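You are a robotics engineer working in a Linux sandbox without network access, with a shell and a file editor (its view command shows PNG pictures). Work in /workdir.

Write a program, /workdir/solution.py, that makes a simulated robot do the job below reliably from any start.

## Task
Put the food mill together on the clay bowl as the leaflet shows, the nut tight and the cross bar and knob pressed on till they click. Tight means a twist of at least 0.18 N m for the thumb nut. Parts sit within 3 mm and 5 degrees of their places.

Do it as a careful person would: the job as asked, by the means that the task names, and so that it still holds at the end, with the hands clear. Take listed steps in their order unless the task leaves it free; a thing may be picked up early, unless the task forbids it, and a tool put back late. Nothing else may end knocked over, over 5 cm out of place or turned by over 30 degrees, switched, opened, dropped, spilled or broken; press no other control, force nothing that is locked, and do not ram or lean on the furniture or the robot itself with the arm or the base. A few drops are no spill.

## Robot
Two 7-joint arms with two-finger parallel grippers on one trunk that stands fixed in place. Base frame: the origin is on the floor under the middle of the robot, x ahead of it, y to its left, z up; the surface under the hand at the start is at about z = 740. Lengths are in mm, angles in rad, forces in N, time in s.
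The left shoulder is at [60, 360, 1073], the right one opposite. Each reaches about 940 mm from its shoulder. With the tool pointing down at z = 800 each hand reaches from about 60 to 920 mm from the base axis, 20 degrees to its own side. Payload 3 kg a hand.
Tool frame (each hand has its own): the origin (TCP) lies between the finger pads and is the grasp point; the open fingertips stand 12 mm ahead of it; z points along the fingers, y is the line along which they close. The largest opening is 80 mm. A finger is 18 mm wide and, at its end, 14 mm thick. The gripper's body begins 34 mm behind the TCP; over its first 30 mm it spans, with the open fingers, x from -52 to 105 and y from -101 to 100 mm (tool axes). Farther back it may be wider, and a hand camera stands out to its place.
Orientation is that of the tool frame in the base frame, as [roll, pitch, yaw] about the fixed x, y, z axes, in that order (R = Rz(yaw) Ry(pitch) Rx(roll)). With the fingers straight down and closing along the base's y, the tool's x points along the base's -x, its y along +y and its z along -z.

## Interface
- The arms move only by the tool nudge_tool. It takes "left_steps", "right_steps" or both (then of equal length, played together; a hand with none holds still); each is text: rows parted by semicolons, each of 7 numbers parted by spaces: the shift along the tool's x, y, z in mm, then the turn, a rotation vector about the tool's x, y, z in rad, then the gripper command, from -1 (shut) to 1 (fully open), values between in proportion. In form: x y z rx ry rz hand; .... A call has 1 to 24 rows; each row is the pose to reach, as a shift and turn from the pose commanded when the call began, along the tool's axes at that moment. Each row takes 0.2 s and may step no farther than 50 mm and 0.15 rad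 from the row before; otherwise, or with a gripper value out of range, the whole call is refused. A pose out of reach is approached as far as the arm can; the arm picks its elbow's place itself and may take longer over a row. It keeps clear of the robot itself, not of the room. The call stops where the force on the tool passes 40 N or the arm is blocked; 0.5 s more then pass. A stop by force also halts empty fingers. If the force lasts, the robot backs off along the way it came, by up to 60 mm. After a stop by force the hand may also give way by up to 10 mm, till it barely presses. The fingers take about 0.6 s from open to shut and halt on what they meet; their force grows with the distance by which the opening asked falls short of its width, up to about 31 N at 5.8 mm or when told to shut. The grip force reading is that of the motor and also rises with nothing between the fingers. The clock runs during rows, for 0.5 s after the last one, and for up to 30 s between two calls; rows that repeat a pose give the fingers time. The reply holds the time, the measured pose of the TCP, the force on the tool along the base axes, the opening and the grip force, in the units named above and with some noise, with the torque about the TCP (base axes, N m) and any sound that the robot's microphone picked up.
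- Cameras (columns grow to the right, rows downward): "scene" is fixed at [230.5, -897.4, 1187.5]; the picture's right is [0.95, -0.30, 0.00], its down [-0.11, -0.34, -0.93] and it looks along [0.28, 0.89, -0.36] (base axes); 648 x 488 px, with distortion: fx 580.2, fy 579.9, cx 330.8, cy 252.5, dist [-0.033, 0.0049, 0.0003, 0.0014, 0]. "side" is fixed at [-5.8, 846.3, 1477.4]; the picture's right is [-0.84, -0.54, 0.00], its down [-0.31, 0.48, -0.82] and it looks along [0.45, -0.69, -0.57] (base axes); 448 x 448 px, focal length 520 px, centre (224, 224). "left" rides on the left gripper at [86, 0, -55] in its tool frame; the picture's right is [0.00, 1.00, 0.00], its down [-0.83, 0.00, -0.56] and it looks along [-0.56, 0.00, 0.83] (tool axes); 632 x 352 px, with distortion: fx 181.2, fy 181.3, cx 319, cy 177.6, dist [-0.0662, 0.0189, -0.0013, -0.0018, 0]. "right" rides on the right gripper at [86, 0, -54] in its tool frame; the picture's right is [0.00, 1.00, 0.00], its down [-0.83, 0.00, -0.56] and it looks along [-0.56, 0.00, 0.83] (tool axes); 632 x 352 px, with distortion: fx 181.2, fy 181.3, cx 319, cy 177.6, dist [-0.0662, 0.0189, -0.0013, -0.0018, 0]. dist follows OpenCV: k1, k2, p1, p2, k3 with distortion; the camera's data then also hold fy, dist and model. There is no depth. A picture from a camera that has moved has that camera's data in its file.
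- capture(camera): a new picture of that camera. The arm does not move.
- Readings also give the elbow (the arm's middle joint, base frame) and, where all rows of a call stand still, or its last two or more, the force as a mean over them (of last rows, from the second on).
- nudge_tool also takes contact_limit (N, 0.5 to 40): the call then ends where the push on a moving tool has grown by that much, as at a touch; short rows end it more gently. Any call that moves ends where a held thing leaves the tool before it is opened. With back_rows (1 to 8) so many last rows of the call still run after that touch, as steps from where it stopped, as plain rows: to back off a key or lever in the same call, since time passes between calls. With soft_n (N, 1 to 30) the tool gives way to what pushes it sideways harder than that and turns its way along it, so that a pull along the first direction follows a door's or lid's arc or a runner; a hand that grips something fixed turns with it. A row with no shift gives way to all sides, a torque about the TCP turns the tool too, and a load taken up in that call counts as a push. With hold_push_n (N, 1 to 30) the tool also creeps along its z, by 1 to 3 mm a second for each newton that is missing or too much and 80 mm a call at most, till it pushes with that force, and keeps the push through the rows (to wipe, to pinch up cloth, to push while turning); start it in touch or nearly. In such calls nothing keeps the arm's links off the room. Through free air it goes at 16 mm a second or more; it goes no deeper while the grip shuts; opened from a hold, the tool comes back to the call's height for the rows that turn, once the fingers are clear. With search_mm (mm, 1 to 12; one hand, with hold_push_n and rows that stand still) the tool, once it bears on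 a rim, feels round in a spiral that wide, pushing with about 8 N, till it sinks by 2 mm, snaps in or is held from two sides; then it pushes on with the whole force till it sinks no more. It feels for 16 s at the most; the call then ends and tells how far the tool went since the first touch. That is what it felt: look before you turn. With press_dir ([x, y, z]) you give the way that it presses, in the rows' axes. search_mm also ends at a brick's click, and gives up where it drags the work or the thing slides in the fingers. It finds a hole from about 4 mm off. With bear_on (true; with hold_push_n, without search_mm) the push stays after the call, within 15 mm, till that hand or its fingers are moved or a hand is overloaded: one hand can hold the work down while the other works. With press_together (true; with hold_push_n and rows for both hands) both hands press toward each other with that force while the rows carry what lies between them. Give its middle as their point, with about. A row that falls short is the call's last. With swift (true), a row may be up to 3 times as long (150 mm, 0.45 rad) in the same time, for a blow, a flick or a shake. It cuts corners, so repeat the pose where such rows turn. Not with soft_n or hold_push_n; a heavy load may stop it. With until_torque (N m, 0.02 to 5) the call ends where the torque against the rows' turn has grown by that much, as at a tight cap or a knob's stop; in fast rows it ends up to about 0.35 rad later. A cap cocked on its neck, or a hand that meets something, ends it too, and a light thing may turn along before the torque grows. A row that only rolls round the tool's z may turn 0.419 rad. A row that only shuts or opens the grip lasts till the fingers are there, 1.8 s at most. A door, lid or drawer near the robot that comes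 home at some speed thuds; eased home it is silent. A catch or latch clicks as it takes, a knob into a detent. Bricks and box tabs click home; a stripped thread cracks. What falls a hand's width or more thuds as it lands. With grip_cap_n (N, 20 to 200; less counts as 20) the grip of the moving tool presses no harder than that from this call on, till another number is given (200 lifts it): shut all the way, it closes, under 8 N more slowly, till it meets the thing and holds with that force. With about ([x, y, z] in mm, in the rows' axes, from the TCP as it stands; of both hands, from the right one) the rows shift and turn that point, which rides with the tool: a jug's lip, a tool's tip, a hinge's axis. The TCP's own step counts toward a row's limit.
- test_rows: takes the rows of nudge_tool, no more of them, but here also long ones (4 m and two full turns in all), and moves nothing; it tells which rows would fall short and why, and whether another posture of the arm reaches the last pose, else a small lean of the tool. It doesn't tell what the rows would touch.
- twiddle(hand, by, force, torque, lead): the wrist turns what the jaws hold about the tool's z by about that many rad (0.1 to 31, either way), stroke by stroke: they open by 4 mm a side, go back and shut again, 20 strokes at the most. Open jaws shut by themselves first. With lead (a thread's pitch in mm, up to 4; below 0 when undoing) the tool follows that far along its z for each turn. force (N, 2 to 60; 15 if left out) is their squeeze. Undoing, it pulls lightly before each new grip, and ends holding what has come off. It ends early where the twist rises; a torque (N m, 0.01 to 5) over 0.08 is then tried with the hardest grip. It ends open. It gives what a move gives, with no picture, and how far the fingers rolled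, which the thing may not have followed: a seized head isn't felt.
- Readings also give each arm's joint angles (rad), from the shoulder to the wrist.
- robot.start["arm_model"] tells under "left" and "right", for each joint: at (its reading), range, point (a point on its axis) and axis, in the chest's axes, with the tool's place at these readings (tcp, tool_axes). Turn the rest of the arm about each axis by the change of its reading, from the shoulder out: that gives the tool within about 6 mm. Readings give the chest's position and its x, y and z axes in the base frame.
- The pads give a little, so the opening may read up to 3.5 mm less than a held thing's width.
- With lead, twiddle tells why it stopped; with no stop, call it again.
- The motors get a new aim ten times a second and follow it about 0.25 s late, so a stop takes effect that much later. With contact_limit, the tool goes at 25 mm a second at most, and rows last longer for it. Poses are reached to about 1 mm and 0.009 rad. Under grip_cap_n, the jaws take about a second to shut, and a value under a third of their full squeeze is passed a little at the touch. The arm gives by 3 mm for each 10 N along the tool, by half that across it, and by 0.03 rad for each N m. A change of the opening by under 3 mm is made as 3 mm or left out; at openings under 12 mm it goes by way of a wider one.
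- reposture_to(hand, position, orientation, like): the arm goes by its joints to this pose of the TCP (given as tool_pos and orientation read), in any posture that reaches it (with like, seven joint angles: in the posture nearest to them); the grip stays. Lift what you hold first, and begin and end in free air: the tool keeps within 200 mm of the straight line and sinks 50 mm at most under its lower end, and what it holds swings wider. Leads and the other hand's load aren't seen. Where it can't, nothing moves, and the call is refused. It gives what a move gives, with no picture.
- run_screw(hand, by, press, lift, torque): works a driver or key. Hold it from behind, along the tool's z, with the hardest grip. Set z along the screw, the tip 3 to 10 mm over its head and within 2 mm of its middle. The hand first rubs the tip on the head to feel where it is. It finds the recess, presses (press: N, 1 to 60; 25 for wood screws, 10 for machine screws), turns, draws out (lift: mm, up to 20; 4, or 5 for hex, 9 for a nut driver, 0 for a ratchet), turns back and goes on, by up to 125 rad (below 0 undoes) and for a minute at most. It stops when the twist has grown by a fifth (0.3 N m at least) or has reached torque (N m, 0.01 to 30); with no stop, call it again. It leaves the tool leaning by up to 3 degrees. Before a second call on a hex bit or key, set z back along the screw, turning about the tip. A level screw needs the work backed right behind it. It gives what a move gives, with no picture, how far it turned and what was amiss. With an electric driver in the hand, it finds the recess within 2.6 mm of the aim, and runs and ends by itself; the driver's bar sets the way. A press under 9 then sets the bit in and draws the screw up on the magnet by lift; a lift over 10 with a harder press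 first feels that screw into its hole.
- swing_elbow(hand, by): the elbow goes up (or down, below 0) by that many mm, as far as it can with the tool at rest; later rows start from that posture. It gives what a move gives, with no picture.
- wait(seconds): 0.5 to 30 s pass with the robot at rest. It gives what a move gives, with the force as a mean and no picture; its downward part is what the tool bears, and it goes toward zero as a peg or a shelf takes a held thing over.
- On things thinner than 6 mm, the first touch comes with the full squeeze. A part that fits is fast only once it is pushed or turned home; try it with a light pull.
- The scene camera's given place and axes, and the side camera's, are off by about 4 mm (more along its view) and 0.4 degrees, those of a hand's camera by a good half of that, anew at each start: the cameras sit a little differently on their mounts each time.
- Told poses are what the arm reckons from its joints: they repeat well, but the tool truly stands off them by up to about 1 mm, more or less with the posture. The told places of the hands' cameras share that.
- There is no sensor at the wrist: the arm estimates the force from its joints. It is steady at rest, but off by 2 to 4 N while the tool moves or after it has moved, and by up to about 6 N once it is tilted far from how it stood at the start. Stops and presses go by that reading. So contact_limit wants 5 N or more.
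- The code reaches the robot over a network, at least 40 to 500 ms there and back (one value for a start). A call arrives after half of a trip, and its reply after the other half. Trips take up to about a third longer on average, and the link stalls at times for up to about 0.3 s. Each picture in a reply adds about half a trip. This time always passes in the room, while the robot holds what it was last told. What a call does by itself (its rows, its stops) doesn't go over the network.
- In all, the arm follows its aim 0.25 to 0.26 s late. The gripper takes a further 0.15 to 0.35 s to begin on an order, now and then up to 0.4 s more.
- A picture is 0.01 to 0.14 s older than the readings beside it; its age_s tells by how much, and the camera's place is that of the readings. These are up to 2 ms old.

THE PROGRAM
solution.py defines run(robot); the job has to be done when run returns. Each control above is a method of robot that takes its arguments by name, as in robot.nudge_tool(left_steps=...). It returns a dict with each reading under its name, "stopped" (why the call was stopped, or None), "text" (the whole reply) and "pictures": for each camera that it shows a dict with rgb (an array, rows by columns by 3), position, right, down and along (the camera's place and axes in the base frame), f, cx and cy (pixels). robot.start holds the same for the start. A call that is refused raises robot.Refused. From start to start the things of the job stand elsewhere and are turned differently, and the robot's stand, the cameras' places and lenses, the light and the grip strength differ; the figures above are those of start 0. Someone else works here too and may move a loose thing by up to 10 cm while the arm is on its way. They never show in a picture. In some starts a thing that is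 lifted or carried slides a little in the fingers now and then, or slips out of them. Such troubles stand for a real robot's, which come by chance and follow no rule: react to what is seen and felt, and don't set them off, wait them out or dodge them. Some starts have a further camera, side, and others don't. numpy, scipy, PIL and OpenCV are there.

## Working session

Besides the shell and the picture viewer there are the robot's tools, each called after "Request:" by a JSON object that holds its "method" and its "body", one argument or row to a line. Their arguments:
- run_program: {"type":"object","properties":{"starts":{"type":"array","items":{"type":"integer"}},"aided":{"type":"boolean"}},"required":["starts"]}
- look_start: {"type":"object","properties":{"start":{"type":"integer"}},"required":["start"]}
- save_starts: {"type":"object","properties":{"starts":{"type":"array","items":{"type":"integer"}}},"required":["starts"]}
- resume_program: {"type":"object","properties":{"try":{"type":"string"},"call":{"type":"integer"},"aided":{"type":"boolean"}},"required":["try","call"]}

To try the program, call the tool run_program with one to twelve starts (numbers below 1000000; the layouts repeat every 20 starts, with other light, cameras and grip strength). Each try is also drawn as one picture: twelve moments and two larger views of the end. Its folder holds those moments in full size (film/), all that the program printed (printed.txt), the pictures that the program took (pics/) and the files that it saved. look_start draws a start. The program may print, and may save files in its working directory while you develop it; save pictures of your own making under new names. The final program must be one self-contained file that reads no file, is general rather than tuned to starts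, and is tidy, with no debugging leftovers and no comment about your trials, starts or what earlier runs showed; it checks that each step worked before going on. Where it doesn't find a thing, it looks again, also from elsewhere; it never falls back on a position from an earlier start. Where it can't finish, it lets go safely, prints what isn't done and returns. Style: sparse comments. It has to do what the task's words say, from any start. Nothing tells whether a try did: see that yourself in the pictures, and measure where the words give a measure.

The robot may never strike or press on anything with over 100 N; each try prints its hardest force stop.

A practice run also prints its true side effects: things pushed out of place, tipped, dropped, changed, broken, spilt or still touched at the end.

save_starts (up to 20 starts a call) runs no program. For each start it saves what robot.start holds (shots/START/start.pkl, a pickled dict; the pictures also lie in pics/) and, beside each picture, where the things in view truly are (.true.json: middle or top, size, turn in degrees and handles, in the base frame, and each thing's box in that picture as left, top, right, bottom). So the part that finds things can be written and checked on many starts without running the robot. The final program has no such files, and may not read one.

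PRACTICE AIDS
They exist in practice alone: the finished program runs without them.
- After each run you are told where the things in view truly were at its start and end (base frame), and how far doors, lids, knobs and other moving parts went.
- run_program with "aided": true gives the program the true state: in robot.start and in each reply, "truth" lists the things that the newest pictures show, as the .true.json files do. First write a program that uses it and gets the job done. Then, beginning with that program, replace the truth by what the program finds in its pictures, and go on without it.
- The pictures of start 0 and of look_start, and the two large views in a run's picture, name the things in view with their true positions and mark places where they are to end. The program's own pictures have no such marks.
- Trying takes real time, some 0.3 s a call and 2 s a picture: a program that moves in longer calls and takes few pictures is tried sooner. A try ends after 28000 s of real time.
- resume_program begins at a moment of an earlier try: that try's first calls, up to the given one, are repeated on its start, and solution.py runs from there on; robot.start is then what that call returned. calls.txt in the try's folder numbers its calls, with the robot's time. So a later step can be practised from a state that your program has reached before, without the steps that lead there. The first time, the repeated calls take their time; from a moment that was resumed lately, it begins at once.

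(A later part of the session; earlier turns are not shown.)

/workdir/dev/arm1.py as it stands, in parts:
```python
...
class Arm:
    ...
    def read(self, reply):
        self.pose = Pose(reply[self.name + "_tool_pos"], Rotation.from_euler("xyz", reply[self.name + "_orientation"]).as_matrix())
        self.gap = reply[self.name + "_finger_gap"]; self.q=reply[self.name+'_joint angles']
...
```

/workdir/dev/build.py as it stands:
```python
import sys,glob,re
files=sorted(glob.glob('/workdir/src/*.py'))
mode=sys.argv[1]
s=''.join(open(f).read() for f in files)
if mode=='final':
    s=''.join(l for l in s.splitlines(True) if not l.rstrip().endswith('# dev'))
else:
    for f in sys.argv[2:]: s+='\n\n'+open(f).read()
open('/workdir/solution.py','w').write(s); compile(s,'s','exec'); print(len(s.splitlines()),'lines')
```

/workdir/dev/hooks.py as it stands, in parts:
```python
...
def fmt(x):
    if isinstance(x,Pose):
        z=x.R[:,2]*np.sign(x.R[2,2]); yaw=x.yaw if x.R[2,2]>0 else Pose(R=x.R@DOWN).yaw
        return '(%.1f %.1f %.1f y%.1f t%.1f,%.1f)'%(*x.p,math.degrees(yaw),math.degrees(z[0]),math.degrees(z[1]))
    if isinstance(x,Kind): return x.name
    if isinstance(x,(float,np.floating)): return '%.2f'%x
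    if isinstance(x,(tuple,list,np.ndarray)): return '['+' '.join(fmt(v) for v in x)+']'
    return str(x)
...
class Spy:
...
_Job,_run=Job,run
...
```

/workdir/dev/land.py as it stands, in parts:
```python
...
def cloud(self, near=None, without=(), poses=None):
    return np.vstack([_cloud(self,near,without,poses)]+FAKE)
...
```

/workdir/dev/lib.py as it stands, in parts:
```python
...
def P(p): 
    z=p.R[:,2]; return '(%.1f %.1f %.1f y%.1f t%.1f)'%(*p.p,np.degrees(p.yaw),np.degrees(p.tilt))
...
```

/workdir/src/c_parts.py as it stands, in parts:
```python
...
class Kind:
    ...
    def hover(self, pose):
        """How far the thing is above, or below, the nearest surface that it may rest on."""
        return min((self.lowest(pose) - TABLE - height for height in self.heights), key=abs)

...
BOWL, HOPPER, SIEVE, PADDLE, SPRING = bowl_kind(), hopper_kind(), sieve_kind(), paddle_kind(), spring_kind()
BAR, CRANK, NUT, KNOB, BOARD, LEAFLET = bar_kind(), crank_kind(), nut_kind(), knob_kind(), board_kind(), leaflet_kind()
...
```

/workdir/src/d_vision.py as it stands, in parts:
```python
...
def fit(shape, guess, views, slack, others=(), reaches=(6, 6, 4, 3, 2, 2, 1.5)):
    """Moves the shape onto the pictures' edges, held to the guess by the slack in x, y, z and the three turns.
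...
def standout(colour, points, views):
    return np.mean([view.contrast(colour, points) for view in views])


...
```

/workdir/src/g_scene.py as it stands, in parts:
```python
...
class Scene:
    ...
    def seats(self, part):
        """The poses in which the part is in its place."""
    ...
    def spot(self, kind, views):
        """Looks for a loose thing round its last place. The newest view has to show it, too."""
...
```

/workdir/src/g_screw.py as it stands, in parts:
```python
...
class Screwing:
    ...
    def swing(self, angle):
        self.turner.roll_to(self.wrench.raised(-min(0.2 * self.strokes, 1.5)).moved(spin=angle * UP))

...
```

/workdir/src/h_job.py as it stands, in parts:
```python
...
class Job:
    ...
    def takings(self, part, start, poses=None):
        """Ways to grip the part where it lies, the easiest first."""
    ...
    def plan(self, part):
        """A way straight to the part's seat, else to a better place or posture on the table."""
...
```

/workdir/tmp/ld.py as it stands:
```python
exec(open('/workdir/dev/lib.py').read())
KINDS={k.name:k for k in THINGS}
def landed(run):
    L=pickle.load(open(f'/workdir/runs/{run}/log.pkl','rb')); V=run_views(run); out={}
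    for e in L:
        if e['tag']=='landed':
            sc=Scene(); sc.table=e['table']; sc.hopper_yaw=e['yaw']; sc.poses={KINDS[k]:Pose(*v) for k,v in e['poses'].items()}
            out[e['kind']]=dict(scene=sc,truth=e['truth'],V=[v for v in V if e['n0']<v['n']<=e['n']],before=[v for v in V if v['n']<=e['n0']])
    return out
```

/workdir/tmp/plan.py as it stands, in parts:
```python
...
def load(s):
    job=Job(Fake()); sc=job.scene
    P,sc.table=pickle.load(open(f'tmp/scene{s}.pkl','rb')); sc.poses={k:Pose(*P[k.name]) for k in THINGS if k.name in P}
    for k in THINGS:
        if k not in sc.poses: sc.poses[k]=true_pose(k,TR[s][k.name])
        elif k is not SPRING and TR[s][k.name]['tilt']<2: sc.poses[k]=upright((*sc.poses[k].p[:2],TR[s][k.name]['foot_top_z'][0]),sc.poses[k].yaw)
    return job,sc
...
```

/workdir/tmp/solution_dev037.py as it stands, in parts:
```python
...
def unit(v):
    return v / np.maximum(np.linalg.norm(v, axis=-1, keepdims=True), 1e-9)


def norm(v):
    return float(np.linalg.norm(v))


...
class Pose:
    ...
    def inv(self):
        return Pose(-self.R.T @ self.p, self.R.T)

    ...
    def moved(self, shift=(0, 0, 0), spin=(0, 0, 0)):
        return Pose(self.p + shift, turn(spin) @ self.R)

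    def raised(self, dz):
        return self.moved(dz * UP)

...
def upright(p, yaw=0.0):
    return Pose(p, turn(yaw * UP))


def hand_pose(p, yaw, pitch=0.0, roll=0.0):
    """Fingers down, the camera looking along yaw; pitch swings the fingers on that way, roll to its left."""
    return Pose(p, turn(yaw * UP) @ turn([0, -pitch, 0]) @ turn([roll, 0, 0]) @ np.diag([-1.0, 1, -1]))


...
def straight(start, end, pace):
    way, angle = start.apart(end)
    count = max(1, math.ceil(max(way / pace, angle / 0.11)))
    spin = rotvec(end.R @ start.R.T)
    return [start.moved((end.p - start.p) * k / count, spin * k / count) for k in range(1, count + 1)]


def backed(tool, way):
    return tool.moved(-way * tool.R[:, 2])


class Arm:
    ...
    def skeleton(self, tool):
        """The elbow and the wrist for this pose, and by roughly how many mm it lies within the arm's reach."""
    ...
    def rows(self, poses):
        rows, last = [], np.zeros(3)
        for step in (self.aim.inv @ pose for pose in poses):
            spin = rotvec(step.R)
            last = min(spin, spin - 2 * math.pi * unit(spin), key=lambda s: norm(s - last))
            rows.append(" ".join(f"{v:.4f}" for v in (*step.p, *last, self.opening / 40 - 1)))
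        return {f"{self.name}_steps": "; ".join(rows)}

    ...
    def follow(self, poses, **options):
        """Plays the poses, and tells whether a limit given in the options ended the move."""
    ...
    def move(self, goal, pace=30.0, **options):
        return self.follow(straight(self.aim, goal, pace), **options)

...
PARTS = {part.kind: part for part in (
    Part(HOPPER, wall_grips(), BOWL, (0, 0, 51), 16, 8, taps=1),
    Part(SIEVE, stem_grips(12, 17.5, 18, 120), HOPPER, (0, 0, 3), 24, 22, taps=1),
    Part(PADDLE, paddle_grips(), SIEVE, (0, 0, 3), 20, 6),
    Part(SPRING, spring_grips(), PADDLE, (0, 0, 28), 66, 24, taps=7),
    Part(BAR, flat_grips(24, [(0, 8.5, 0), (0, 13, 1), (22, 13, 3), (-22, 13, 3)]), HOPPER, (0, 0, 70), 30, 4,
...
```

View /workdir/tmp/a.png

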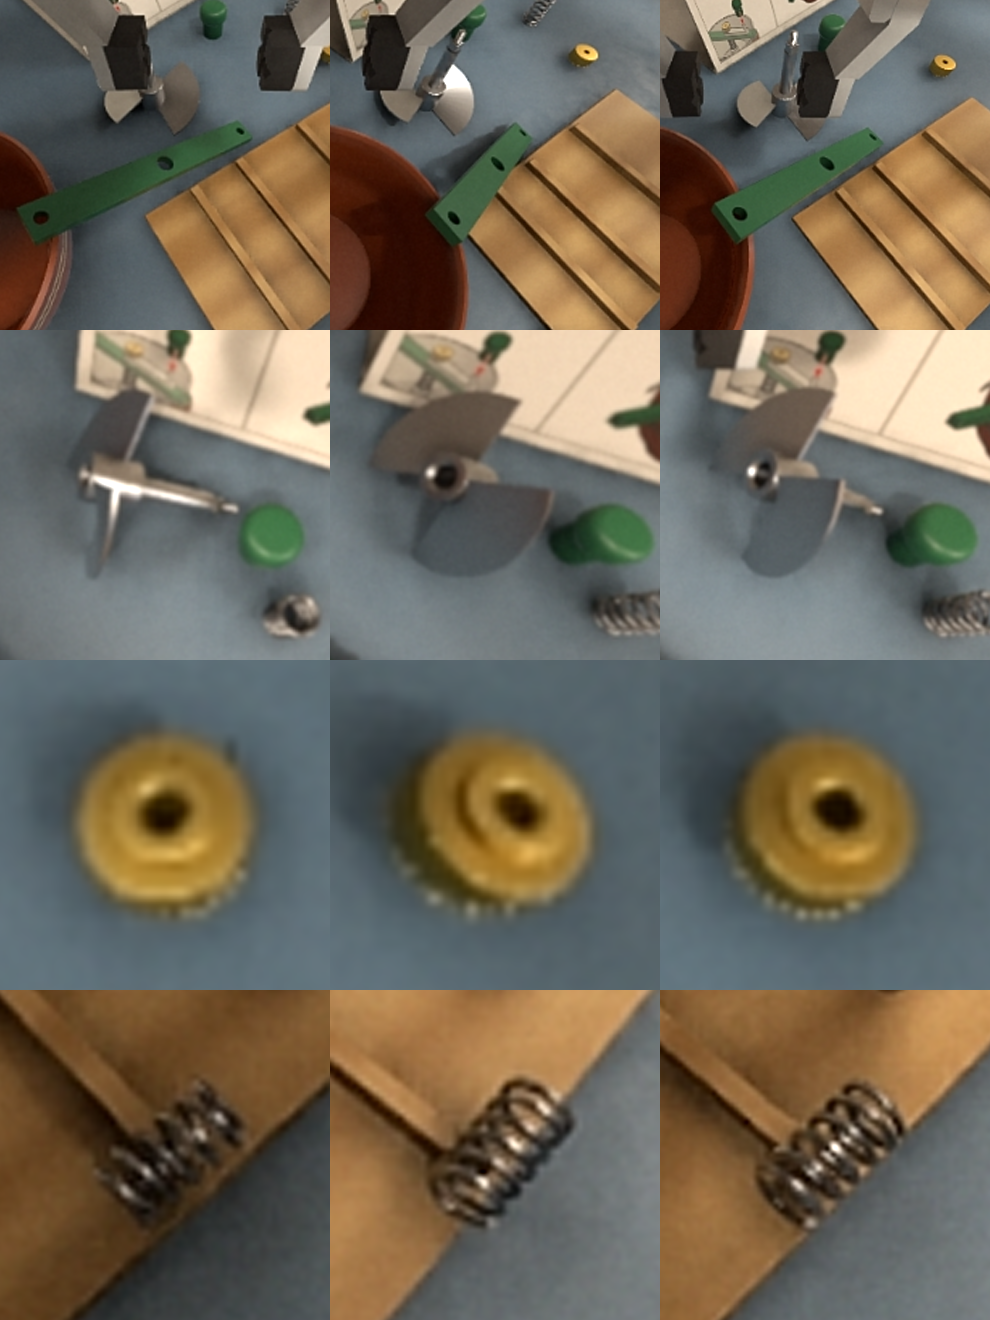

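```bash
cd /workdir && grep -A14 " 752.9 #353" runs/041_start65/log.txt | cut -c1-260 | tail -3; grep -B6 -A6 "775.5 #372 TROUBLE" runs/041_start65/log.txt | cut -c1-330; cat tmp/fall.py; cat tmp/det.py
```

```text
      .  779.0 #375 r n2 (372.8 121.9 888.4 y76.6 t-2.5,-10.5) err 0.0 0.000 gap 53.4 F[-0.9, -1.3, 1.4]  
      .  779.9 #376 r n5 (372.8 121.9 888.4 y76.6 t-2.5,-10.5) err 50.0 0.000 gap 53.4 F[-0.9, -1.5, 1.3]  ["right hand out of reach, approached as far as the arm can: row 1 (row 1: the arm would meet the robot's body; short by 10.0 mm and 0.0 rad)"]
 779.9 #376 TROUBLE the right arm did not reach its aim 
      .  765.5 #365 r n15 (502.1 -308.8 890.2 y33.0 t0.8,0.5) err 1.6 0.006 gap 25.3 F[-0.3, 0.9, 3.1]  
      .  770.9 #366 r n16 (373.4 121.8 889.4 y76.6 t-2.5,-10.5) err 21.5 0.036 gap 25.3 F[-0.8, -0.6, 1.0]  ["right hand out of reach, approached as far as the arm can: row 14 (row 14: the arm would meet the robot's body; short by 23.0 mm and 0.035 rad)"]
      .  772.0 #368 r n5 (373.8 121.5 889.4 y76.6 t-2.5,-10.5) err 88.5 0.036 gap 25.3 F[-0.9, -0.3, 0.9]  ["right hand out of reach, approached as far as the arm can: row 1 (row 1: the arm would meet the robot's body; short by 30.0 mm and 0.017 rad)"]
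      .  773.2 #370 r n4 (373.8 121.5 889.4 y76.6 t-2.5,-10.5) err 62.0 0.036 gap 25.3 F[-0.8, -0.6, 1.0]  ["right hand out of reach, approached as far as the arm can: row 1 (row 1: the arm would meet the robot's body; short by 27.0 mm and 0.017 rad)"]
 773.2 #371 search paddle 0.84 (326.0 145.6 739.4 y34.2 t-0.2,0.2)  TRUE(325.0 146.0 740 y-146 t0)
      .  775.5 #372 r n4 (372.8 121.8 888.4 y76.6 t-2.5,-10.5) err 75.5 0.046 gap 25.3 F[-1.0, -1.2, 1.3]  ["right hand out of reach, approached as far as the arm can: row 1 (row 1: the arm would meet the robot's body; short by 23.0 mm and 0.017 rad)"]
 775.5 #372 TROUBLE the right arm did not reach its aim 
      .  776.9 #373 r n2 (372.8 121.9 888.4 y76.6 t-2.5,-10.5) err 0.1 0.000 gap 39.3 F[-1.0, -1.4, 1.2]  
      .  777.8 #374 r n5 (372.8 121.9 888.4 y76.6 t-2.5,-10.5) err 50.0 0.000 gap 39.3 F[-1.1, -1.5, 1.3]  ["right hand out of reach, approached as far as the arm can: row 1 (row 1: the arm would meet the robot's body; short by 10.0 mm and 0.0 rad)"]
 777.8 #374 TROUBLE the right arm did not reach its aim 
      .  779.0 #375 r n2 (372.8 121.9 888.4 y76.6 t-2.5,-10.5) err 0.0 0.000 gap 53.4 F[-0.9, -1.3, 1.4]  
      .  779.9 #376 r n5 (372.8 121.9 888.4 y76.6 t-2.5,-10.5) err 50.0 0.000 gap 53.4 F[-0.9, -1.5, 1.3]  ["right hand out of reach, approached as far as the arm can: row 1 (row 1: the arm would meet the robot's body; short by 10.0 mm and 0.0 rad)"]
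 779.9 #376 TROUBLE the right arm did not reach its aim 
__name__='x'
exec(open('tmp/plan.py').read())
rng=np.random.default_rng(int(sys.argv[1]))
for it in range(int(sys.argv[2])):
    s=rng.integers(20); kind=[globals()[k] for k in sys.argv[3:]][it%len(sys.argv[3:])]
    job,sc=load(s); b=sc.poses[BOWL].p; sc.hopper_yaw=np.radians(270 if rng.random()<.6 else 100)
    for k,part in PARTS.items():
        if k is kind: break
        sc.poses[k]=sc.seats(part)[0]; sc.mill=[*(sc.mill or [BOWL]),k]
    p0=sc.poses[kind].p; cloud=sc.cloud(without=[kind]); T=KDTree(cloud); B=sc.poses[BOARD]
    for _ in range(200):
        p=p0+unit(b-p0)*rng.uniform(0,200)+rng.normal(0,35,3); pose=upright((*p[:2],0),rng.uniform(0,6.3))@kind.rests[rng.integers(1,len(kind.rests))]
        q=np.abs(B.inv(pose(kind.middle))); on=q[0]<130 and q[1]<70
        if on: pose=pose.raised(7)
        pts=pose(kind.bulk); pts=pts[pts[:,2]>750] if on else pts
        if T.query(pts)[0].min()>3 and norm((pose.p-b)[:2])>115: break
    sc.poses[kind]=pose; out=f'{s} {P(pose)} {'ON' if on else ''} room {KDTree(cloud[cloud[:,2]>749-9*(not on)][:,:2]).query(pose(kind.bulk)[:,:2])[0].min():.0f} mill {norm((pose.p-b)[:2]):.0f}'
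    try:
        for _ in range(4):
            t0=time.process_time(); o=job.plan(part); sc.poses[kind]=o.goal; out+=show(kind,o,t0)+f'{o.grip.takes}>{o.grip.leaves}'
            if not on_table(o.goal): break
    except Trouble as e: out+=f' FAIL {e} {time.process_time()-t0:.0f}s take{len(job.takings(part,sc.poses[kind]))}'
    print(out,flush=True)
exec(open('dev/lib.py').read())
def note(tag,k,r,p): R[k]=(r,p)
for s in map(int,sys.argv[1:]):
    L,T=survey(s); t0=time.process_time(); V=cviews(L); R={}
    sc=Scene(); sc.survey(V); out=''
    pickle.dump(({k.name:(p.p,p.R) for k,p in sc.poses.items()},sc.table),open(f'tmp/scene{s-20}.pkl','wb'))
    for k in THINGS:
        r,q=R[k]
        e=q(k.middle)-T[k.name]['centre']; dy=np.degrees(wrap(q.yaw-np.radians(T[k.name]['yaw']),2*np.pi/k.turns))
        if r<0.7 or q.tilt>.05 or norm(e[:2])>4 or (k.turns<24 and abs(dy)>3) or k is SPRING: out+=f" {k.name[:3]} {r:.2f} {norm(e[:2]):.0f},{e[2]:.0f}"+(f",{dy:.0f}" if k.turns<24 else '')+(f" t{np.degrees(q.tilt):.0f}/{T[k.name]['tilt']}" if q.tilt>.05 else '')+'|'
    print(s,'%.0fs'%(time.process_time()-t0),out,flush=True)
```

```bash
cd /workdir && cat > tmp/l2.py <<'EOF'
exec(open('/workdir/tmp/ld.py').read())
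_j=judge
def judge(kind,guess,views,slack,others=(),reaches=(6,6,4,3,2,2,1.5)):
    s,p=fit(kind.shape,guess,views,slack,others,reaches); c=standout(kind.colour,p(kind.patch),views)
    print('   g',P(guess),'->',P(p),'sup %.2f col %.2f hover %.1f'%(s,c,kind.hover(p)),slack[2])
    return kind.crisp*s+(1.5-kind.crisp)*c,p
for run,k in (('042_start72','paddle'),('043_start78','nut'),('043_start76','nut')):
    d=landed(run)[k]; t=d['truth'][k]; print(run,k,t); sc=d['scene']; kind=KINDS[k]
    sc.poses[kind]=upright((*t['centre'][:2],740)); print(sc.spot(kind,[v['v'] for v in d['V'][:3]]))
EOF
python3 tmp/l2.py
```

```text
042_start72 paddle {'name': 'mill paddle', 'centre': [669.0, -133.0, 762.0], 'size': [100.0, 100.0, 92.0], 'yaw': 69.0, 'tilt': 116, 'foot_top_z': [683.0, 841.0]}
   g (669.0 -113.0 740.0 y175.7 t0.0) -> (669.2 -113.2 740.9 y177.1 t0.4) sup 0.13 col 0.06 hover 0.8 2
   g (665.0 -97.0 740.0 y0.0 t0.0) -> (667.1 -99.0 741.5 y-6.4 t0.7) sup 0.10 col 0.04 hover 1.4 2
   g (509.0 -87.0 747.0 y111.4 t0.0) -> (507.0 -88.2 745.1 y112.8 t0.9) sup 0.10 col -0.02 hover -2.1 2
   g (509.0 -75.0 747.0 y111.4 t0.0) -> (505.8 -74.1 746.1 y109.5 t0.3) sup 0.09 col -0.01 hover -1.0 2
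   g (653.7 -95.2 782.2 y138.8 t115.4) -> (651.2 -92.8 782.7 y139.2 t115.1) sup 0.44 col 0.10 hover 0.4 2
   g (759.3 -252.8 782.2 y91.1 t115.4) -> (759.1 -253.4 783.8 y91.5 t115.6) sup 0.08 col 0.14 hover 1.4 2
   g (514.0 -43.5 789.2 y112.8 t115.4) -> (509.3 -43.2 790.0 y118.9 t115.2) sup 0.15 col -0.01 hover 0.8 2
   g (508.9 -79.5 789.2 y117.1 t115.4) -> (507.1 -77.6 784.1 y115.8 t115.7) sup 0.10 col -0.02 hover 1.6 2
   g (669.0 -133.0 740.0 y0.0 t0.0) -> (665.7 -129.4 741.6 y-5.1 t0.4) sup 0.06 col -0.03 hover 1.6 2
   g (669.0 -113.0 740.0 y175.7 t0.0) -> (671.2 -116.5 739.8 y174.7 t5.1) sup 0.15 col 0.06 hover -1.4 5
   g (665.0 -97.0 740.0 y0.0 t0.0) -> (666.5 -94.2 741.6 y-5.0 t5.2) sup 0.13 col 0.02 hover 0.5 5
   g (509.0 -87.0 747.0 y111.4 t0.0) -> (505.9 -88.4 744.3 y114.1 t1.8) sup 0.12 col -0.02 hover -3.1 5
   g (509.0 -75.0 747.0 y111.4 t0.0) -> (504.8 -79.5 747.0 y113.1 t5.1) sup 0.09 col -0.02 hover -1.2 5
   g (653.7 -95.2 782.2 y138.8 t115.4) -> (651.2 -92.8 782.7 y139.1 t114.9) sup 0.44 col 0.10 hover 0.4 5
   g (759.3 -252.8 782.2 y91.1 t115.4) -> (756.8 -251.5 787.3 y76.9 t120.6) sup 0.09 col 0.12 hover -2.1 5
   g (514.0 -43.5 789.2 y112.8 t115.4) -> (510.8 -44.0 791.7 y123.8 t113.9) sup 0.14 col -0.01 hover -0.3 5
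   g (508.9 -79.5 789.2 y117.1 t115.4) -> (506.7 -77.0 779.7 y108.7 t114.8) sup 0.12 col -0.02 hover -4.4 5
   g (669.0 -133.0 740.0 y0.0 t0.0) -> (669.9 -128.5 741.7 y-2.2 t4.1) sup 0.08 col -0.03 hover 0.3 5
False
043_start78 nut {'name': 'thumb nut', 'centre': [685.0, -61.0, 747.0], 'size': [26.0, 26.0, 15.0], 'yaw': 5.0, 'tilt': 180, 'foot_top_z': [740.0, 755.0]}
   g (685.0 -61.0 740.0 y0.0 t0.0) -> (685.3 -60.6 735.6 y-0.0 t0.1) sup 0.74 col 0.71 hover -4.4 2
   g (579.0 61.0 740.0 y0.0 t0.0) -> (576.9 64.7 740.0 y0.0 t0.0) sup 0.13 col -0.01 hover 0.0 2
   g (555.0 49.0 747.0 y0.0 t0.0) -> (554.5 50.0 746.3 y0.0 t0.0) sup 0.27 col 0.01 hover -0.7 2
   g (549.0 -49.0 747.0 y0.0 t0.0) -> (549.4 -51.9 747.3 y0.0 t0.1) sup 0.21 col 0.04 hover 0.3 2
   g (671.7 -60.3 752.8 y100.0 t90.0) -> (674.2 -62.5 748.5 y103.3 t90.1) sup 0.29 col 0.78 hover -4.3 2
   g (584.4 -136.3 752.8 y-100.0 t90.0) -> (583.0 -128.3 751.0 y-92.8 t90.1) sup 0.28 col -0.02 hover -1.8 2
   g (565.6 -61.7 759.8 y80.0 t90.0) -> (567.7 -65.6 756.3 y86.5 t90.1) sup 0.32 col -0.06 hover 3.5 2
   g (557.6 -125.7 759.8 y80.0 t90.0) -> (557.4 -122.4 763.6 y85.0 t89.9) sup 0.23 col 0.05 hover 3.9 2
   g (686.4 -57.7 752.8 y-80.0 t90.0) -> (689.5 -59.9 750.0 y-78.9 t90.2) sup 0.19 col 0.72 hover -2.8 2
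   g (569.6 -133.7 752.8 y80.0 t90.0) -> (567.9 -128.3 755.1 y80.7 t90.0) sup 0.10 col -0.01 hover 2.3 2
   g (580.4 -64.3 759.8 y-100.0 t90.0) -> (582.4 -72.7 755.1 y-95.1 t90.0) sup 0.31 col -0.07 hover 2.3 2
   g (572.4 -128.3 759.8 y-100.0 t90.0) -> (573.7 -123.7 757.2 y-92.9 t90.1) sup 0.21 col 0.06 hover -2.6 2
   g (685.0 -61.0 755.0 y0.0 t180.0) -> (685.2 -60.8 753.9 y-143.8 t179.7) sup 0.68 col 0.71 hover -1.2 2
   g (579.0 61.0 755.0 y0.0 t180.0) -> (576.5 61.0 754.2 y-150.9 t179.9) sup 0.14 col -0.01 hover -0.8 2
   g (549.0 -45.0 762.0 y0.0 t180.0) -> (549.5 -45.2 762.5 y-146.5 t179.9) sup 0.16 col 0.06 hover 0.5 2
   g (555.0 51.0 762.0 y0.0 t180.0) -> (555.9 52.8 758.6 y-115.9 t179.9) sup 0.18 col 0.02 hover -3.4 2
   g (685.0 -61.0 740.0 y0.0 t0.0) -> (685.3 -60.6 735.6 y-0.0 t0.1) sup 0.74 col 0.71 hover -4.4 2
   g (685.0 -61.0 740.0 y0.0 t0.0) -> (686.3 -60.5 735.2 y0.0 t3.5) sup 0.75 col 0.71 hover -5.2 5
   g (579.0 61.0 740.0 y0.0 t0.0) -> (576.2 62.8 740.4 y-0.0 t5.7) sup 0.16 col -0.01 hover -0.3 5
   g (555.0 49.0 747.0 y0.0 t0.0) -> (552.9 49.0 747.3 y0.0 t6.8) sup 0.27 col -0.00 hover -0.5 5
   g (549.0 -49.0 747.0 y0.0 t0.0) -> (550.4 -52.2 747.5 y-0.0 t5.7) sup 0.23 col 0.04 hover -0.2 5
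   g (671.7 -60.3 752.8 y100.0 t90.0) -> (674.1 -63.3 744.5 y102.9 t79.6) sup 0.31 col 0.72 hover -7.3 5
   g (584.4 -136.3 752.8 y-100.0 t90.0) -> (578.5 -132.4 742.9 y-96.1 t78.6) sup 0.35 col -0.02 hover -8.8 5
   g (565.6 -61.7 759.8 y80.0 t90.0) -> (566.5 -63.9 754.9 y84.9 t82.1) sup 0.28 col -0.06 hover 2.8 5
   g (557.6 -125.7 759.8 y80.0 t90.0) -> (557.3 -122.4 767.9 y85.3 t93.6) sup 0.30 col 0.06 hover 7.2 5
   g (686.4 -57.7 752.8 y-80.0 t90.0) -> (689.2 -59.2 748.2 y-67.8 t108.3) sup 0.24 col 0.71 hover -8.7 5
   g (569.6 -133.7 752.8 y80.0 t90.0) -> (568.9 -126.1 763.4 y77.1 t88.5) sup 0.15 col -0.03 hover 3.7 5
   g (580.4 -64.3 759.8 y-100.0 t90.0) -> (582.2 -68.2 751.7 y-92.1 t97.6) sup 0.30 col -0.07 hover -3.0 5
   g (572.4 -128.3 759.8 y-100.0 t90.0) -> (573.8 -124.0 756.3 y-91.6 t97.1) sup 0.30 col 0.06 hover 1.8 5
   g (685.0 -61.0 755.0 y0.0 t180.0) -> (685.0 -61.0 753.7 y-126.4 t174.1) sup 0.73 col 0.71 hover -2.6 5
   g (579.0 61.0 755.0 y0.0 t180.0) -> (576.9 63.8 753.2 y-10.5 t168.9) sup 0.15 col -0.01 hover -3.9 5
   g (549.0 -45.0 762.0 y0.0 t180.0) -> (548.8 -45.1 763.6 y-41.4 t161.1) sup 0.24 col 0.07 hover -1.7 5
   g (555.0 51.0 762.0 y0.0 t180.0) -> (555.6 53.9 756.3 y57.0 t173.6) sup 0.18 col 0.03 hover -0.0 5
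   g (685.0 -61.0 740.0 y0.0 t0.0) -> (686.3 -60.5 735.2 y0.0 t3.5) sup 0.75 col 0.71 hover -5.2 5
   g (685.3 -60.6 739.0 y-0.0 t0.1) -> (685.3 -60.6 739.0 y-0.0 t0.1) sup 0.54 col 0.70 hover -1.0 0.0
True
043_start76 nut {'name': 'thumb nut', 'centre': [654.0, -237.0, 747.0], 'size': [26.0, 26.0, 15.0], 'yaw': -117.0, 'tilt': 0, 'foot_top_z': [740.0, 755.0]}
   g (654.0 -237.0 740.0 y0.0 t0.0) -> (653.9 -236.7 740.9 y0.0 t0.1) sup 0.62 col 0.71 hover 0.9 2
   g (558.0 -251.0 740.0 y0.0 t0.0) -> (556.8 -249.5 738.8 y-0.0 t0.0) sup 0.18 col 0.00 hover -1.2 2
   g (642.7 -238.3 752.8 y100.0 t90.0) -> (643.6 -239.3 752.4 y103.9 t90.0) sup 0.25 col 0.80 hover -0.3 2
   g (550.9 -242.7 752.8 y-140.0 t90.0) -> (545.7 -245.5 752.9 y-143.8 t89.8) sup 0.25 col 0.00 hover 0.1 2
   g (657.4 -235.7 752.8 y-80.0 t90.0) -> (657.1 -236.5 752.6 y-79.1 t90.0) sup 0.16 col 0.61 hover -0.2 2
   g (541.2 -231.3 752.8 y40.0 t90.0) -> (536.7 -233.1 749.3 y41.6 t90.0) sup 0.30 col 0.00 hover -3.5 2
   g (656.0 -237.0 755.0 y0.0 t180.0) -> (653.9 -236.8 758.3 y-124.6 t179.9) sup 0.41 col 0.72 hover 3.3 2
   g (526.0 -223.0 755.0 y0.0 t180.0) -> (528.0 -224.3 754.6 y-160.3 t180.0) sup 0.16 col -0.00 hover -0.4 2
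   g (654.0 -237.0 740.0 y0.0 t0.0) -> (653.9 -236.7 740.9 y0.0 t0.1) sup 0.62 col 0.71 hover 0.9 2
   g (654.0 -237.0 740.0 y0.0 t0.0) -> (655.3 -235.8 741.3 y-0.0 t7.8) sup 0.65 col 0.72 hover 0.3 5
   g (558.0 -251.0 740.0 y0.0 t0.0) -> (556.4 -248.8 742.0 y0.0 t5.5) sup 0.15 col 0.00 hover 1.3 5
   g (642.7 -238.3 752.8 y100.0 t90.0) -> (642.6 -239.5 750.2 y101.7 t77.0) sup 0.24 col 0.71 hover -1.4 5
   g (550.9 -242.7 752.8 y-140.0 t90.0) -> (545.9 -245.4 753.0 y-143.6 t88.5) sup 0.24 col 0.00 hover 0.3 5
   g (657.4 -235.7 752.8 y-80.0 t90.0) -> (657.0 -236.1 752.9 y-71.9 t104.4) sup 0.19 col 0.63 hover -3.2 5
   g (541.2 -231.3 752.8 y40.0 t90.0) -> (536.0 -233.6 746.9 y42.0 t90.1) sup 0.32 col 0.00 hover -5.9 5
   g (656.0 -237.0 755.0 y0.0 t180.0) -> (653.0 -237.1 759.5 y-129.4 t170.6) sup 0.45 col 0.73 hover 2.6 5
   g (526.0 -223.0 755.0 y0.0 t180.0) -> (528.8 -224.2 754.1 y116.5 t179.1) sup 0.14 col -0.00 hover -1.1 5
   g (654.0 -237.0 740.0 y0.0 t0.0) -> (655.3 -235.8 741.3 y-0.0 t7.8) sup 0.65 col 0.72 hover 0.3 5
   g (653.9 -236.7 740.9 y0.0 t0.1) -> (653.9 -236.7 740.9 y0.0 t0.1) sup 0.72 col 0.73 hover 0.9 0.0
True
```

```bash
cd /workdir && cat tmp/plan.py; cat > tmp/cov.py <<'EOF'
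__name__='x'
exec(open('tmp/plan.py').read())
rng=np.random.default_rng(int(sys.argv[1]))
def landing(s,kind,rest):
    job,sc=load(s); b=sc.poses[BOWL].p; sc.hopper_yaw=np.radians(270 if rng.random()<.6 else 100)
    for k,part in PARTS.items():
        if k is kind: break
        sc.poses[k]=sc.seats(part)[0]; sc.mill=[*(sc.mill or [BOWL]),k]
    p0=sc.poses[kind].p; cloud=sc.cloud(without=[kind]); T=KDTree(cloud); B=sc.poses[BOARD]
    for _ in range(300):
        p=p0+unit(b-p0)*rng.uniform(0,140)+rng.normal(0,30 if rest else 12,3)
        yaw=rng.uniform(0,6.3) if kind is not BAR else sc.poses[kind].yaw+rng.normal(0,.3)
        pose=upright((*p[:2],0),yaw)@kind.rests[rest]
        q=np.abs(B.inv(pose(kind.middle))); on=q[0]<130 and q[1]<70
        if on: pose=pose.raised(15 if kind is BAR else 7)
        pts=pose(kind.bulk); pts=pts[pts[:,2]>(760 if kind is BAR else 750)] if on else pts
        if T.query(pts)[0].min()>3 and norm((pose.p-b)[:2])>75: break
    sc.poses[kind]=pose
    return job,sc,f'{s} {P(pose)} {"ON" if on else ""} room {KDTree(cloud[cloud[:,2]>749-9*(not on)][:,:2]).query(pose(kind.bulk)[:,:2])[0].min():.0f} mill {norm((pose(kind.middle)-b)[:2]):.0f}'
for a in sys.argv[3:]:
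    kind=globals()[a[:-1]]; rest=int(a[-1]); bad=[]
    for it in range(int(sys.argv[2])):
        job,sc,out=landing(it%20,kind,rest)
        if not job.takings(PARTS[kind],sc.poses[kind]): bad.append(out)
    print(a,len(bad),'of',sys.argv[2]); print(''.join('    '+b+'\n' for b in bad[:8]),end='',flush=True)
EOF
(timeout 550 python3 tmp/cov.py 1 60 BAR0 CRANK0 SIEVE0 PADDLE0 PADDLE1 HOPPER0 > tmp/c1.txt 2>&1 &  timeout 550 python3 tmp/cov.py 1 60 SPRING0 SPRING1 NUT0 NUT1 NUT2 KNOB0 KNOB1 KNOB2 > tmp/c2.txt 2>&1; wait); cat tmp/c1.txt tmp/c2.txt
```

```text
exec(open('dev/lib.py').read())
TR=pickle.load(open('tmp/truth.pkl','rb'))
def note(*a): pass
class Fake:
    class Refused(Exception): pass
    def __init__(s): s.start={'chest position':np.array([0,0,1073.]),**{n+'_tool_pos':[400,0,1100] for n in ('left','right')},**{n+'_orientation':[3.14,0,3.14] for n in ('left','right')}}
def true_pose(k,t):
    R=turn(np.radians(t['yaw'])*UP)
    p=vec(*t['centre'])-R@k.middle; p[2]=t['foot_top_z'][0]; return Pose(p,R)
Arm.reaches=lambda s,*a:True
Job.make_way=lambda s,a:None
def load(s):
    job=Job(Fake()); sc=job.scene
    P,sc.table=pickle.load(open(f'tmp/scene{s}.pkl','rb')); sc.poses={k:Pose(*P[k.name]) for k in THINGS if k.name in P}
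    for k in THINGS:
        if k not in sc.poses: sc.poses[k]=true_pose(k,TR[s][k.name])
        elif k is not SPRING and TR[s][k.name]['tilt']<2: sc.poses[k]=upright((*sc.poses[k].p[:2],TR[s][k.name]['foot_top_z'][0]),sc.poses[k].yaw)
    return job,sc
def show(k,o,t0):
    c,arm,tool,grip,goal=o; grip=grip.pose
    return f" {k.name[:3]}{arm.name[0].upper()}"+(f" p{np.arcsin(-grip.R[2,0]):.1f}" if abs(grip.R[2,0])>.01 else '')+('>tab' if goal is not None and on_table(goal) else '')+f"({c:.0f}"+(f",{time.process_time()-t0:.0f}s)" if time.process_time()-t0>2 else ')')
if __name__=='__main__':
  for s in map(int,sys.argv[1:]):
    job,sc=load(s); t0=time.process_time(); out=f'{s}'
    try:
        for _ in range(3):
            sc.hopper_yaw=job.choose_hopper_yaw(); out+=f' yaw {np.degrees(sc.hopper_yaw):.0f} {time.process_time()-t0:.0f}s:'
            part=job.barred_part()
            if part is None: break
            t0=time.process_time(); o=job.plan(part); out+=' BARRED'+show(part.kind,o,t0); sc.poses[part.kind]=o.goal
        for k,part in PARTS.items():
            for _ in range(3):
                t0=time.process_time(); o=job.plan(part); sc.poses[k]=o.goal; out+=show(k,o,t0)
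                if o.goal.p[2]>770: break
            sc.mill=[*(sc.mill or [BOWL]),k]
        o=job.takings(MILL_BY_BAR,sc.poses[BAR]); out+=' mill'+(show(BAR,o[0],time.process_time()) if o else ' NONE')
    except Trouble as e: out+=f' FAIL {e}'
    print(out,flush=True)
BAR0 2 of 60
    6 (583.6 -113.2 740.0 y98.0 t0.0)  room 0 mill 143
    16 (496.3 -142.9 740.0 y98.8 t0.0)  room 0 mill 175
CRANK0 7 of 60
    2 (607.8 -68.3 740.0 y57.2 t0.0)  room 14 mill 119
    3 (566.1 216.7 740.0 y-99.4 t0.0)  room 1 mill 148
    10 (499.2 123.5 740.0 y107.9 t0.0)  room 7 mill 134
    12 (434.7 33.1 740.0 y75.4 t0.0)  room 0 mill 124
    1 (392.9 151.1 740.0 y99.6 t0.0)  room 0 mill 135
    2 (586.6 -39.4 740.0 y44.3 t0.0)  room 0 mill 92
    14 (498.0 -108.4 740.0 y179.5 t0.0)  room 0 mill 101
SIEVE0 13 of 60
    1 (421.1 238.3 740.0 y-74.9 t0.0)  room 0 mill 115
    6 (508.9 33.0 740.0 y95.7 t0.0)  room 0 mill 130
    14 (416.2 99.4 740.0 y-19.9 t0.0)  room 0 mill 114
    15 (385.8 52.0 740.0 y-143.2 t0.0)  room 0 mill 186
    16 (402.5 37.5 740.0 y-52.9 t0.0)  room 0 mill 149
    18 (616.9 227.7 740.0 y173.5 t0.0)  room 0 mill 121
    6 (465.5 32.2 740.0 y164.4 t0.0)  room 0 mill 173
    11 (467.4 206.2 740.0 y78.2 t0.0)  room 0 mill 126
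PADDLE0 6 of 60
    6 (842.5 38.0 740.0 y101.3 t0.0)  room 0 mill 205
    14 (637.2 18.0 740.0 y-39.3 t0.0)  room 0 mill 183
    6 (755.0 20.2 740.0 y-9.8 t0.0)  room 0 mill 117
    14 (609.3 -2.9 740.0 y-19.5 t0.0)  room 0 mill 154
    2 (386.1 12.2 740.0 y-121.2 t0.0)  room 0 mill 147
    7 (651.0 43.3 740.0 y164.4 t0.0)  room 0 mill 117
PADDLE1 37 of 60
    1 (570.5 51.1 782.2 y-60.6 t115.4)  room 0 mill 101
    3 (850.7 -34.7 782.2 y-6.1 t115.4)  room 35 mill 185
    6 (775.7 -68.4 782.2 y-36.3 t115.4)  room 1 mill 127
    7 (591.4 -33.3 782.2 y-36.0 t115.4)  room 21 mill 204
    10 (678.3 -50.9 782.2 y-55.3 t115.4)  room 1 mill 237
    11 (618.1 -136.3 782.2 y-122.5 t115.4)  room 14 mill 247
    13 (675.5 -9.8 782.2 y-0.4 t115.4)  room 1 mill 134
    17 (599.6 -45.2 782.2 y-60.5 t115.4)  room 21 mill 167
HOPPER0 0 of 60
SPRING0 5 of 60
    5 (520.0 -13.8 740.0 y64.5 t0.0)  room 1 mill 116
    13 (708.8 0.2 740.0 y44.9 t0.0)  room 31 mill 140
    15 (576.5 -56.1 740.0 y159.8 t0.0)  room 0 mill 98
    1 (383.8 165.0 740.0 y103.4 t0.0)  room 0 mill 140
    5 (533.8 -7.7 740.0 y-86.7 t0.0)  room 0 mill 105
SPRING1 13 of 60
    1 (423.7 150.2 749.7 y-66.1 t90.0)  room 9 mill 121
    5 (545.5 15.8 749.7 y-63.3 t90.0)  room 0 mill 92
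    8 (466.9 -126.7 756.7 y-105.5 t90.0) ON room 9 mill 207
    13 (736.9 12.0 749.7 y-70.9 t90.0)  room 28 mill 138
    14 (470.4 -99.3 749.7 y-120.0 t90.0)  room 0 mill 83
    1 (340.9 143.9 749.7 y132.7 t90.0)  room 1 mill 171
    5 (539.3 16.4 749.7 y-61.1 t90.0)  room 0 mill 95
    10 (600.0 83.8 749.7 y131.1 t90.0)  room 1 mill 123
NUT0 1 of 60
    4 (719.4 67.3 740.0 y139.2 t0.0)  room 0 mill 112
NUT1 11 of 60
    3 (849.1 -121.5 752.8 y175.3 t90.0)  room 37 mill 287
    4 (691.7 41.1 752.8 y111.9 t90.0)  room 13 mill 132
    16 (664.4 -337.8 752.8 y-162.3 t90.0)  room 40 mill 371
    17 (711.7 -89.8 752.8 y32.2 t90.0)  room 11 mill 288
    3 (844.0 -180.3 752.8 y-166.3 t90.0)  room 41 mill 335
    7 (818.4 -150.8 752.8 y-156.8 t90.0)  room 25 mill 209
    16 (640.4 -252.6 752.8 y-163.0 t90.0)  room 59 mill 283
    17 (669.7 -85.9 752.8 y1.4 t90.0)  room 58 mill 269
NUT2 1 of 60
    4 (738.9 34.8 755.0 y0.0 t180.0)  room 27 mill 149
KNOB0 0 of 60
KNOB1 0 of 60
KNOB2 0 of 60
```

```bash
cd /workdir && cat > dev/x4.py <<'EOF'
def run(robot):
    job=JOB[0]=_Job(Spy(robot)); L,R=job.arms; F=open('x.txt','w'); R.opening=25
    def st(tag): print(tag,fmt(R.pose),R.readings['right_joint angles'],R.readings['right_elbow'],file=F,flush=True)
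    def test(tag,goal): print('  test',tag,robot.test_rows(**R.rows(straight(R.aim,goal,30)))['text'][:300],file=F,flush=True)
    st('start'); print(L.pose.p,file=F)
    for tag,d in (('back',(15,-50,0)),('up',(0,0,50)),('x',(50,0,0)),('down',(0,0,-20)),('backfar',(60,-200,0))): test(tag,R.aim.moved(d))
    try: R.move(R.aim.moved((15,-50,0))); st('moved back')
    except Trouble as e: st('back failed')
    test('up',R.aim.raised(150))
    r=robot.swing_elbow(hand='right',by=-60); R.readings.update(r); R.aim=R.pose; st('elbow'); test('up',R.aim.raised(150))
EOF
python3 dev/build.py dev dev/hooks.py dev/x4.py
```

```text
1952 lines
```

Request:
{"method": "resume_program", "body": {
  "try": "runs/041_start65",
  "call": 366,
  "aided": true
}}

```text
start 65: the program ran to its end; ended at 774 s after 9 calls; force stops 0; side effects: none; picture: runs/044_start65/film.png
truly, at the start (base frame, mm): clay bowl middle [573.0, 91.0, 781.0], turned 92.0 degrees; mill hopper middle [558.0, 423.0, 780.0], turned -145.0 degrees; sieve disc middle [378.0, 150.0, 750.0], turned -117.0 degrees; mill paddle middle [617.0, -77.0, 786.0], turned -91.0 degrees; mill spring middle [510.0, -40.0, 757.0], turned -77.0 degrees; crank arm middle [349.0, -151.0, 768.0], turned 105.0 degrees; cross bar middle [439.0, -196.0, 759.0], turned -83.0 degrees; thumb nut middle [530.0, -274.0, 747.0], turned 55.0 degrees; crank knob middle [591.0, -372.0, 759.0], turned 178.0 degrees; wide drying board middle [402.0, -221.0, 748.0], turned -83.0 degrees; instruction leaflet middle [801.0, -224.0, 873.0], turned -94.0 degrees
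truly, at the end (base frame, mm): clay bowl middle [565.0, 99.0, 781.0], turned 85.0 degrees; mill hopper middle [669.0, 270.0, 778.0], turned -156.0 degrees; sieve disc middle [662.0, 284.0, 751.0], turned -119.0 degrees; mill paddle middle [325.0, 146.0, 786.0], turned -146.0 degrees; mill spring middle [510.0, -40.0, 757.0], turned -77.0 degrees; crank arm middle [349.0, -151.0, 768.0], turned 105.0 degrees; cross bar middle [439.0, -196.0, 759.0], turned -83.0 degrees; thumb nut middle [530.0, -274.0, 747.0], turned 55.0 degrees; crank knob middle [591.0, -372.0, 759.0], turned 178.0 degrees; wide drying board middle [402.0, -221.0, 748.0], turned -83.0 degrees
```

```bash
cd /workdir && cat runs/044_start65/x.txt; grep -c "robot's body" runs/0[34]*/log.txt | grep -v ":0"; grep -h -o "out of reach, approached[^]]*" runs/0[34]*/log.txt | sed 's/row [0-9]*//g; s/short by.*//' | sort | uniq -c
```

```text
start (373.6 121.9 889.3 y76.6 t-2.5,-10.5) [-0.841, -1.595, 1.532, 2.147, 1.745, 1.545, -1.182] [-89.0, -69.1, 1069.0]
[ 359.9  539.5 1073.4]
  test back every row is in reach
  test up right hand would fall short: row 1, 2 (row 1: the arm would meet the robot's body; short by 25.0 mm and 0.0 rad; another posture of the arm reaches the last pose)
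  test x every row is in reach
  test down every row is in reach
  test backfar every row is in reach
moved back (389.5 71.1 889.7 y76.6 t-2.5,-10.8) [-0.845, -1.518, 1.552, 2.253, 1.705, 1.499, -1.302] [-87.9, -68.9, 1091.0]
  test up right hand would fall short: row 1, 2, 3, 4, 5 (row 1: the arm would meet the other arm; short by 28.0 mm and 0.0 rad; no clear posture reaches the last pose from here; it does with the tool turned by [-0.052, -0.244, -0.052] rad about the base axes)
elbow (389.2 71.5 889.5 y76.5 t-2.5,-10.5) [-0.848, -1.641, 1.515, 2.255, 1.773, 1.606, -1.285] [-87.1, -69.0, 1056.1]
  test up right hand would fall short: row 1, 2, 3, 4, 5 (row 1: the arm would meet the other arm; short by 19.0 mm and 0.0 rad; no clear posture reaches the last pose from here; it does with the tool turned by [-0.052, -0.244, -0.052] rad about the base axes)
runs/041_start65/log.txt:9
      3 out of reach, approached as far as the arm can:  (: the arm is stretched; 
      3 out of reach, approached as far as the arm can:  (: the arm would meet the other arm; 
      9 out of reach, approached as far as the arm can:  (: the arm would meet the robot's body; 
```

```bash
cd /workdir && cat > dev/x4.py <<'EOF'
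def run(robot):
    job=JOB[0]=_Job(Spy(robot)); L,R=job.arms; F=open('x.txt','w'); R.opening=25
    def st(tag,A=R): print(tag,fmt(A.pose),A.readings[A.name+'_joint angles'],A.readings[A.name+'_elbow'],'model',fmt(A.skeleton(A.pose)),A.readings['time_s'],file=F,flush=True)
    def test(tag,goal): print('  test',tag,robot.test_rows(**R.rows(straight(R.aim,goal,30)))['text'][:300],file=F,flush=True)
    st('start'); st('left',L)
    for k in range(2):
        r=robot.swing_elbow(hand='right',by=300); R.readings.update(r); R.aim=R.pose; st('elbow'); print(r['text'][-300:],file=F); test('up',R.aim.raised(150))
    R.move(R.aim.raised(150)); st('up')
    R.follow(R.swing(R.aim,R.rest)); st('rest')
    for x,z in ((450,1000),(520,1030),(600,1030)):
      for A in (L,R):
        for pitch in (1.57,1.57-.72,1.57+.72):
            g=hand_pose((x,0,z),-A.side*math.pi/2,pitch)
            poses=A.swing(A.aim,backed(g,80),120)+[g]
            print(x,z,A.name,'%.2f'%pitch,'ease %.0f'%A.skeleton(g)[2],robot.test_rows(**A.rows(poses))['text'][:200],file=F,flush=True)
EOF
python3 dev/build.py dev dev/hooks.py dev/x4.py
```

```text
1957 lines
```

Request:
{"method": "resume_program", "body": {
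  "try": "runs/041_start65",
  "call": 366,
  "aided": true
}}

```text
start 65: the program crashed; ended at 774 s after 5 calls; force stops 0; side effects: none; picture: runs/045_start65/film.png
truly, at the start (base frame, mm): clay bowl middle [573.0, 91.0, 781.0], turned 92.0 degrees; mill hopper middle [558.0, 423.0, 780.0], turned -145.0 degrees; sieve disc middle [378.0, 150.0, 750.0], turned -117.0 degrees; mill paddle middle [617.0, -77.0, 786.0], turned -91.0 degrees; mill spring middle [510.0, -40.0, 757.0], turned -77.0 degrees; crank arm middle [349.0, -151.0, 768.0], turned 105.0 degrees; cross bar middle [439.0, -196.0, 759.0], turned -83.0 degrees; thumb nut middle [530.0, -274.0, 747.0], turned 55.0 degrees; crank knob middle [591.0, -372.0, 759.0], turned 178.0 degrees; wide drying board middle [402.0, -221.0, 748.0], turned -83.0 degrees; instruction leaflet middle [801.0, -224.0, 873.0], turned -94.0 degrees
truly, at the end (base frame, mm): clay bowl middle [565.0, 99.0, 781.0], turned 85.0 degrees; mill hopper middle [669.0, 270.0, 778.0], turned -156.0 degrees; sieve disc middle [662.0, 284.0, 751.0], turned -119.0 degrees; mill paddle middle [325.0, 146.0, 786.0], turned -146.0 degrees; mill spring middle [510.0, -40.0, 757.0], turned -77.0 degrees; crank arm middle [349.0, -151.0, 768.0], turned 105.0 degrees; cross bar middle [439.0, -196.0, 759.0], turned -83.0 degrees; thumb nut middle [530.0, -274.0, 747.0], turned 55.0 degrees; crank knob middle [591.0, -372.0, 759.0], turned 178.0 degrees; wide drying board middle [402.0, -221.0, 748.0], turned -83.0 degrees
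Traceback (most recent call last):
  File "solution.py", line 1950, in run
    R.move(R.aim.raised(150)); st('up')
    ~~~~~~^^^^^^^^^^^^^^^^^^^
  File "solution.py", line 828, in move
    return self.follow(straight(self.aim, goal, pace), **options)
           ~~~~~~~~~~~^^^^^^^^^^^^^^^^^^^^^^^^^^^^^^^^^^^^^^^^^^^
  File "solution.py", line 824, in follow
    raise OutOfReach(f"the {self.name} arm did not reach its aim")
<run_path>.OutOfReach: the right arm did not reach its aim
```

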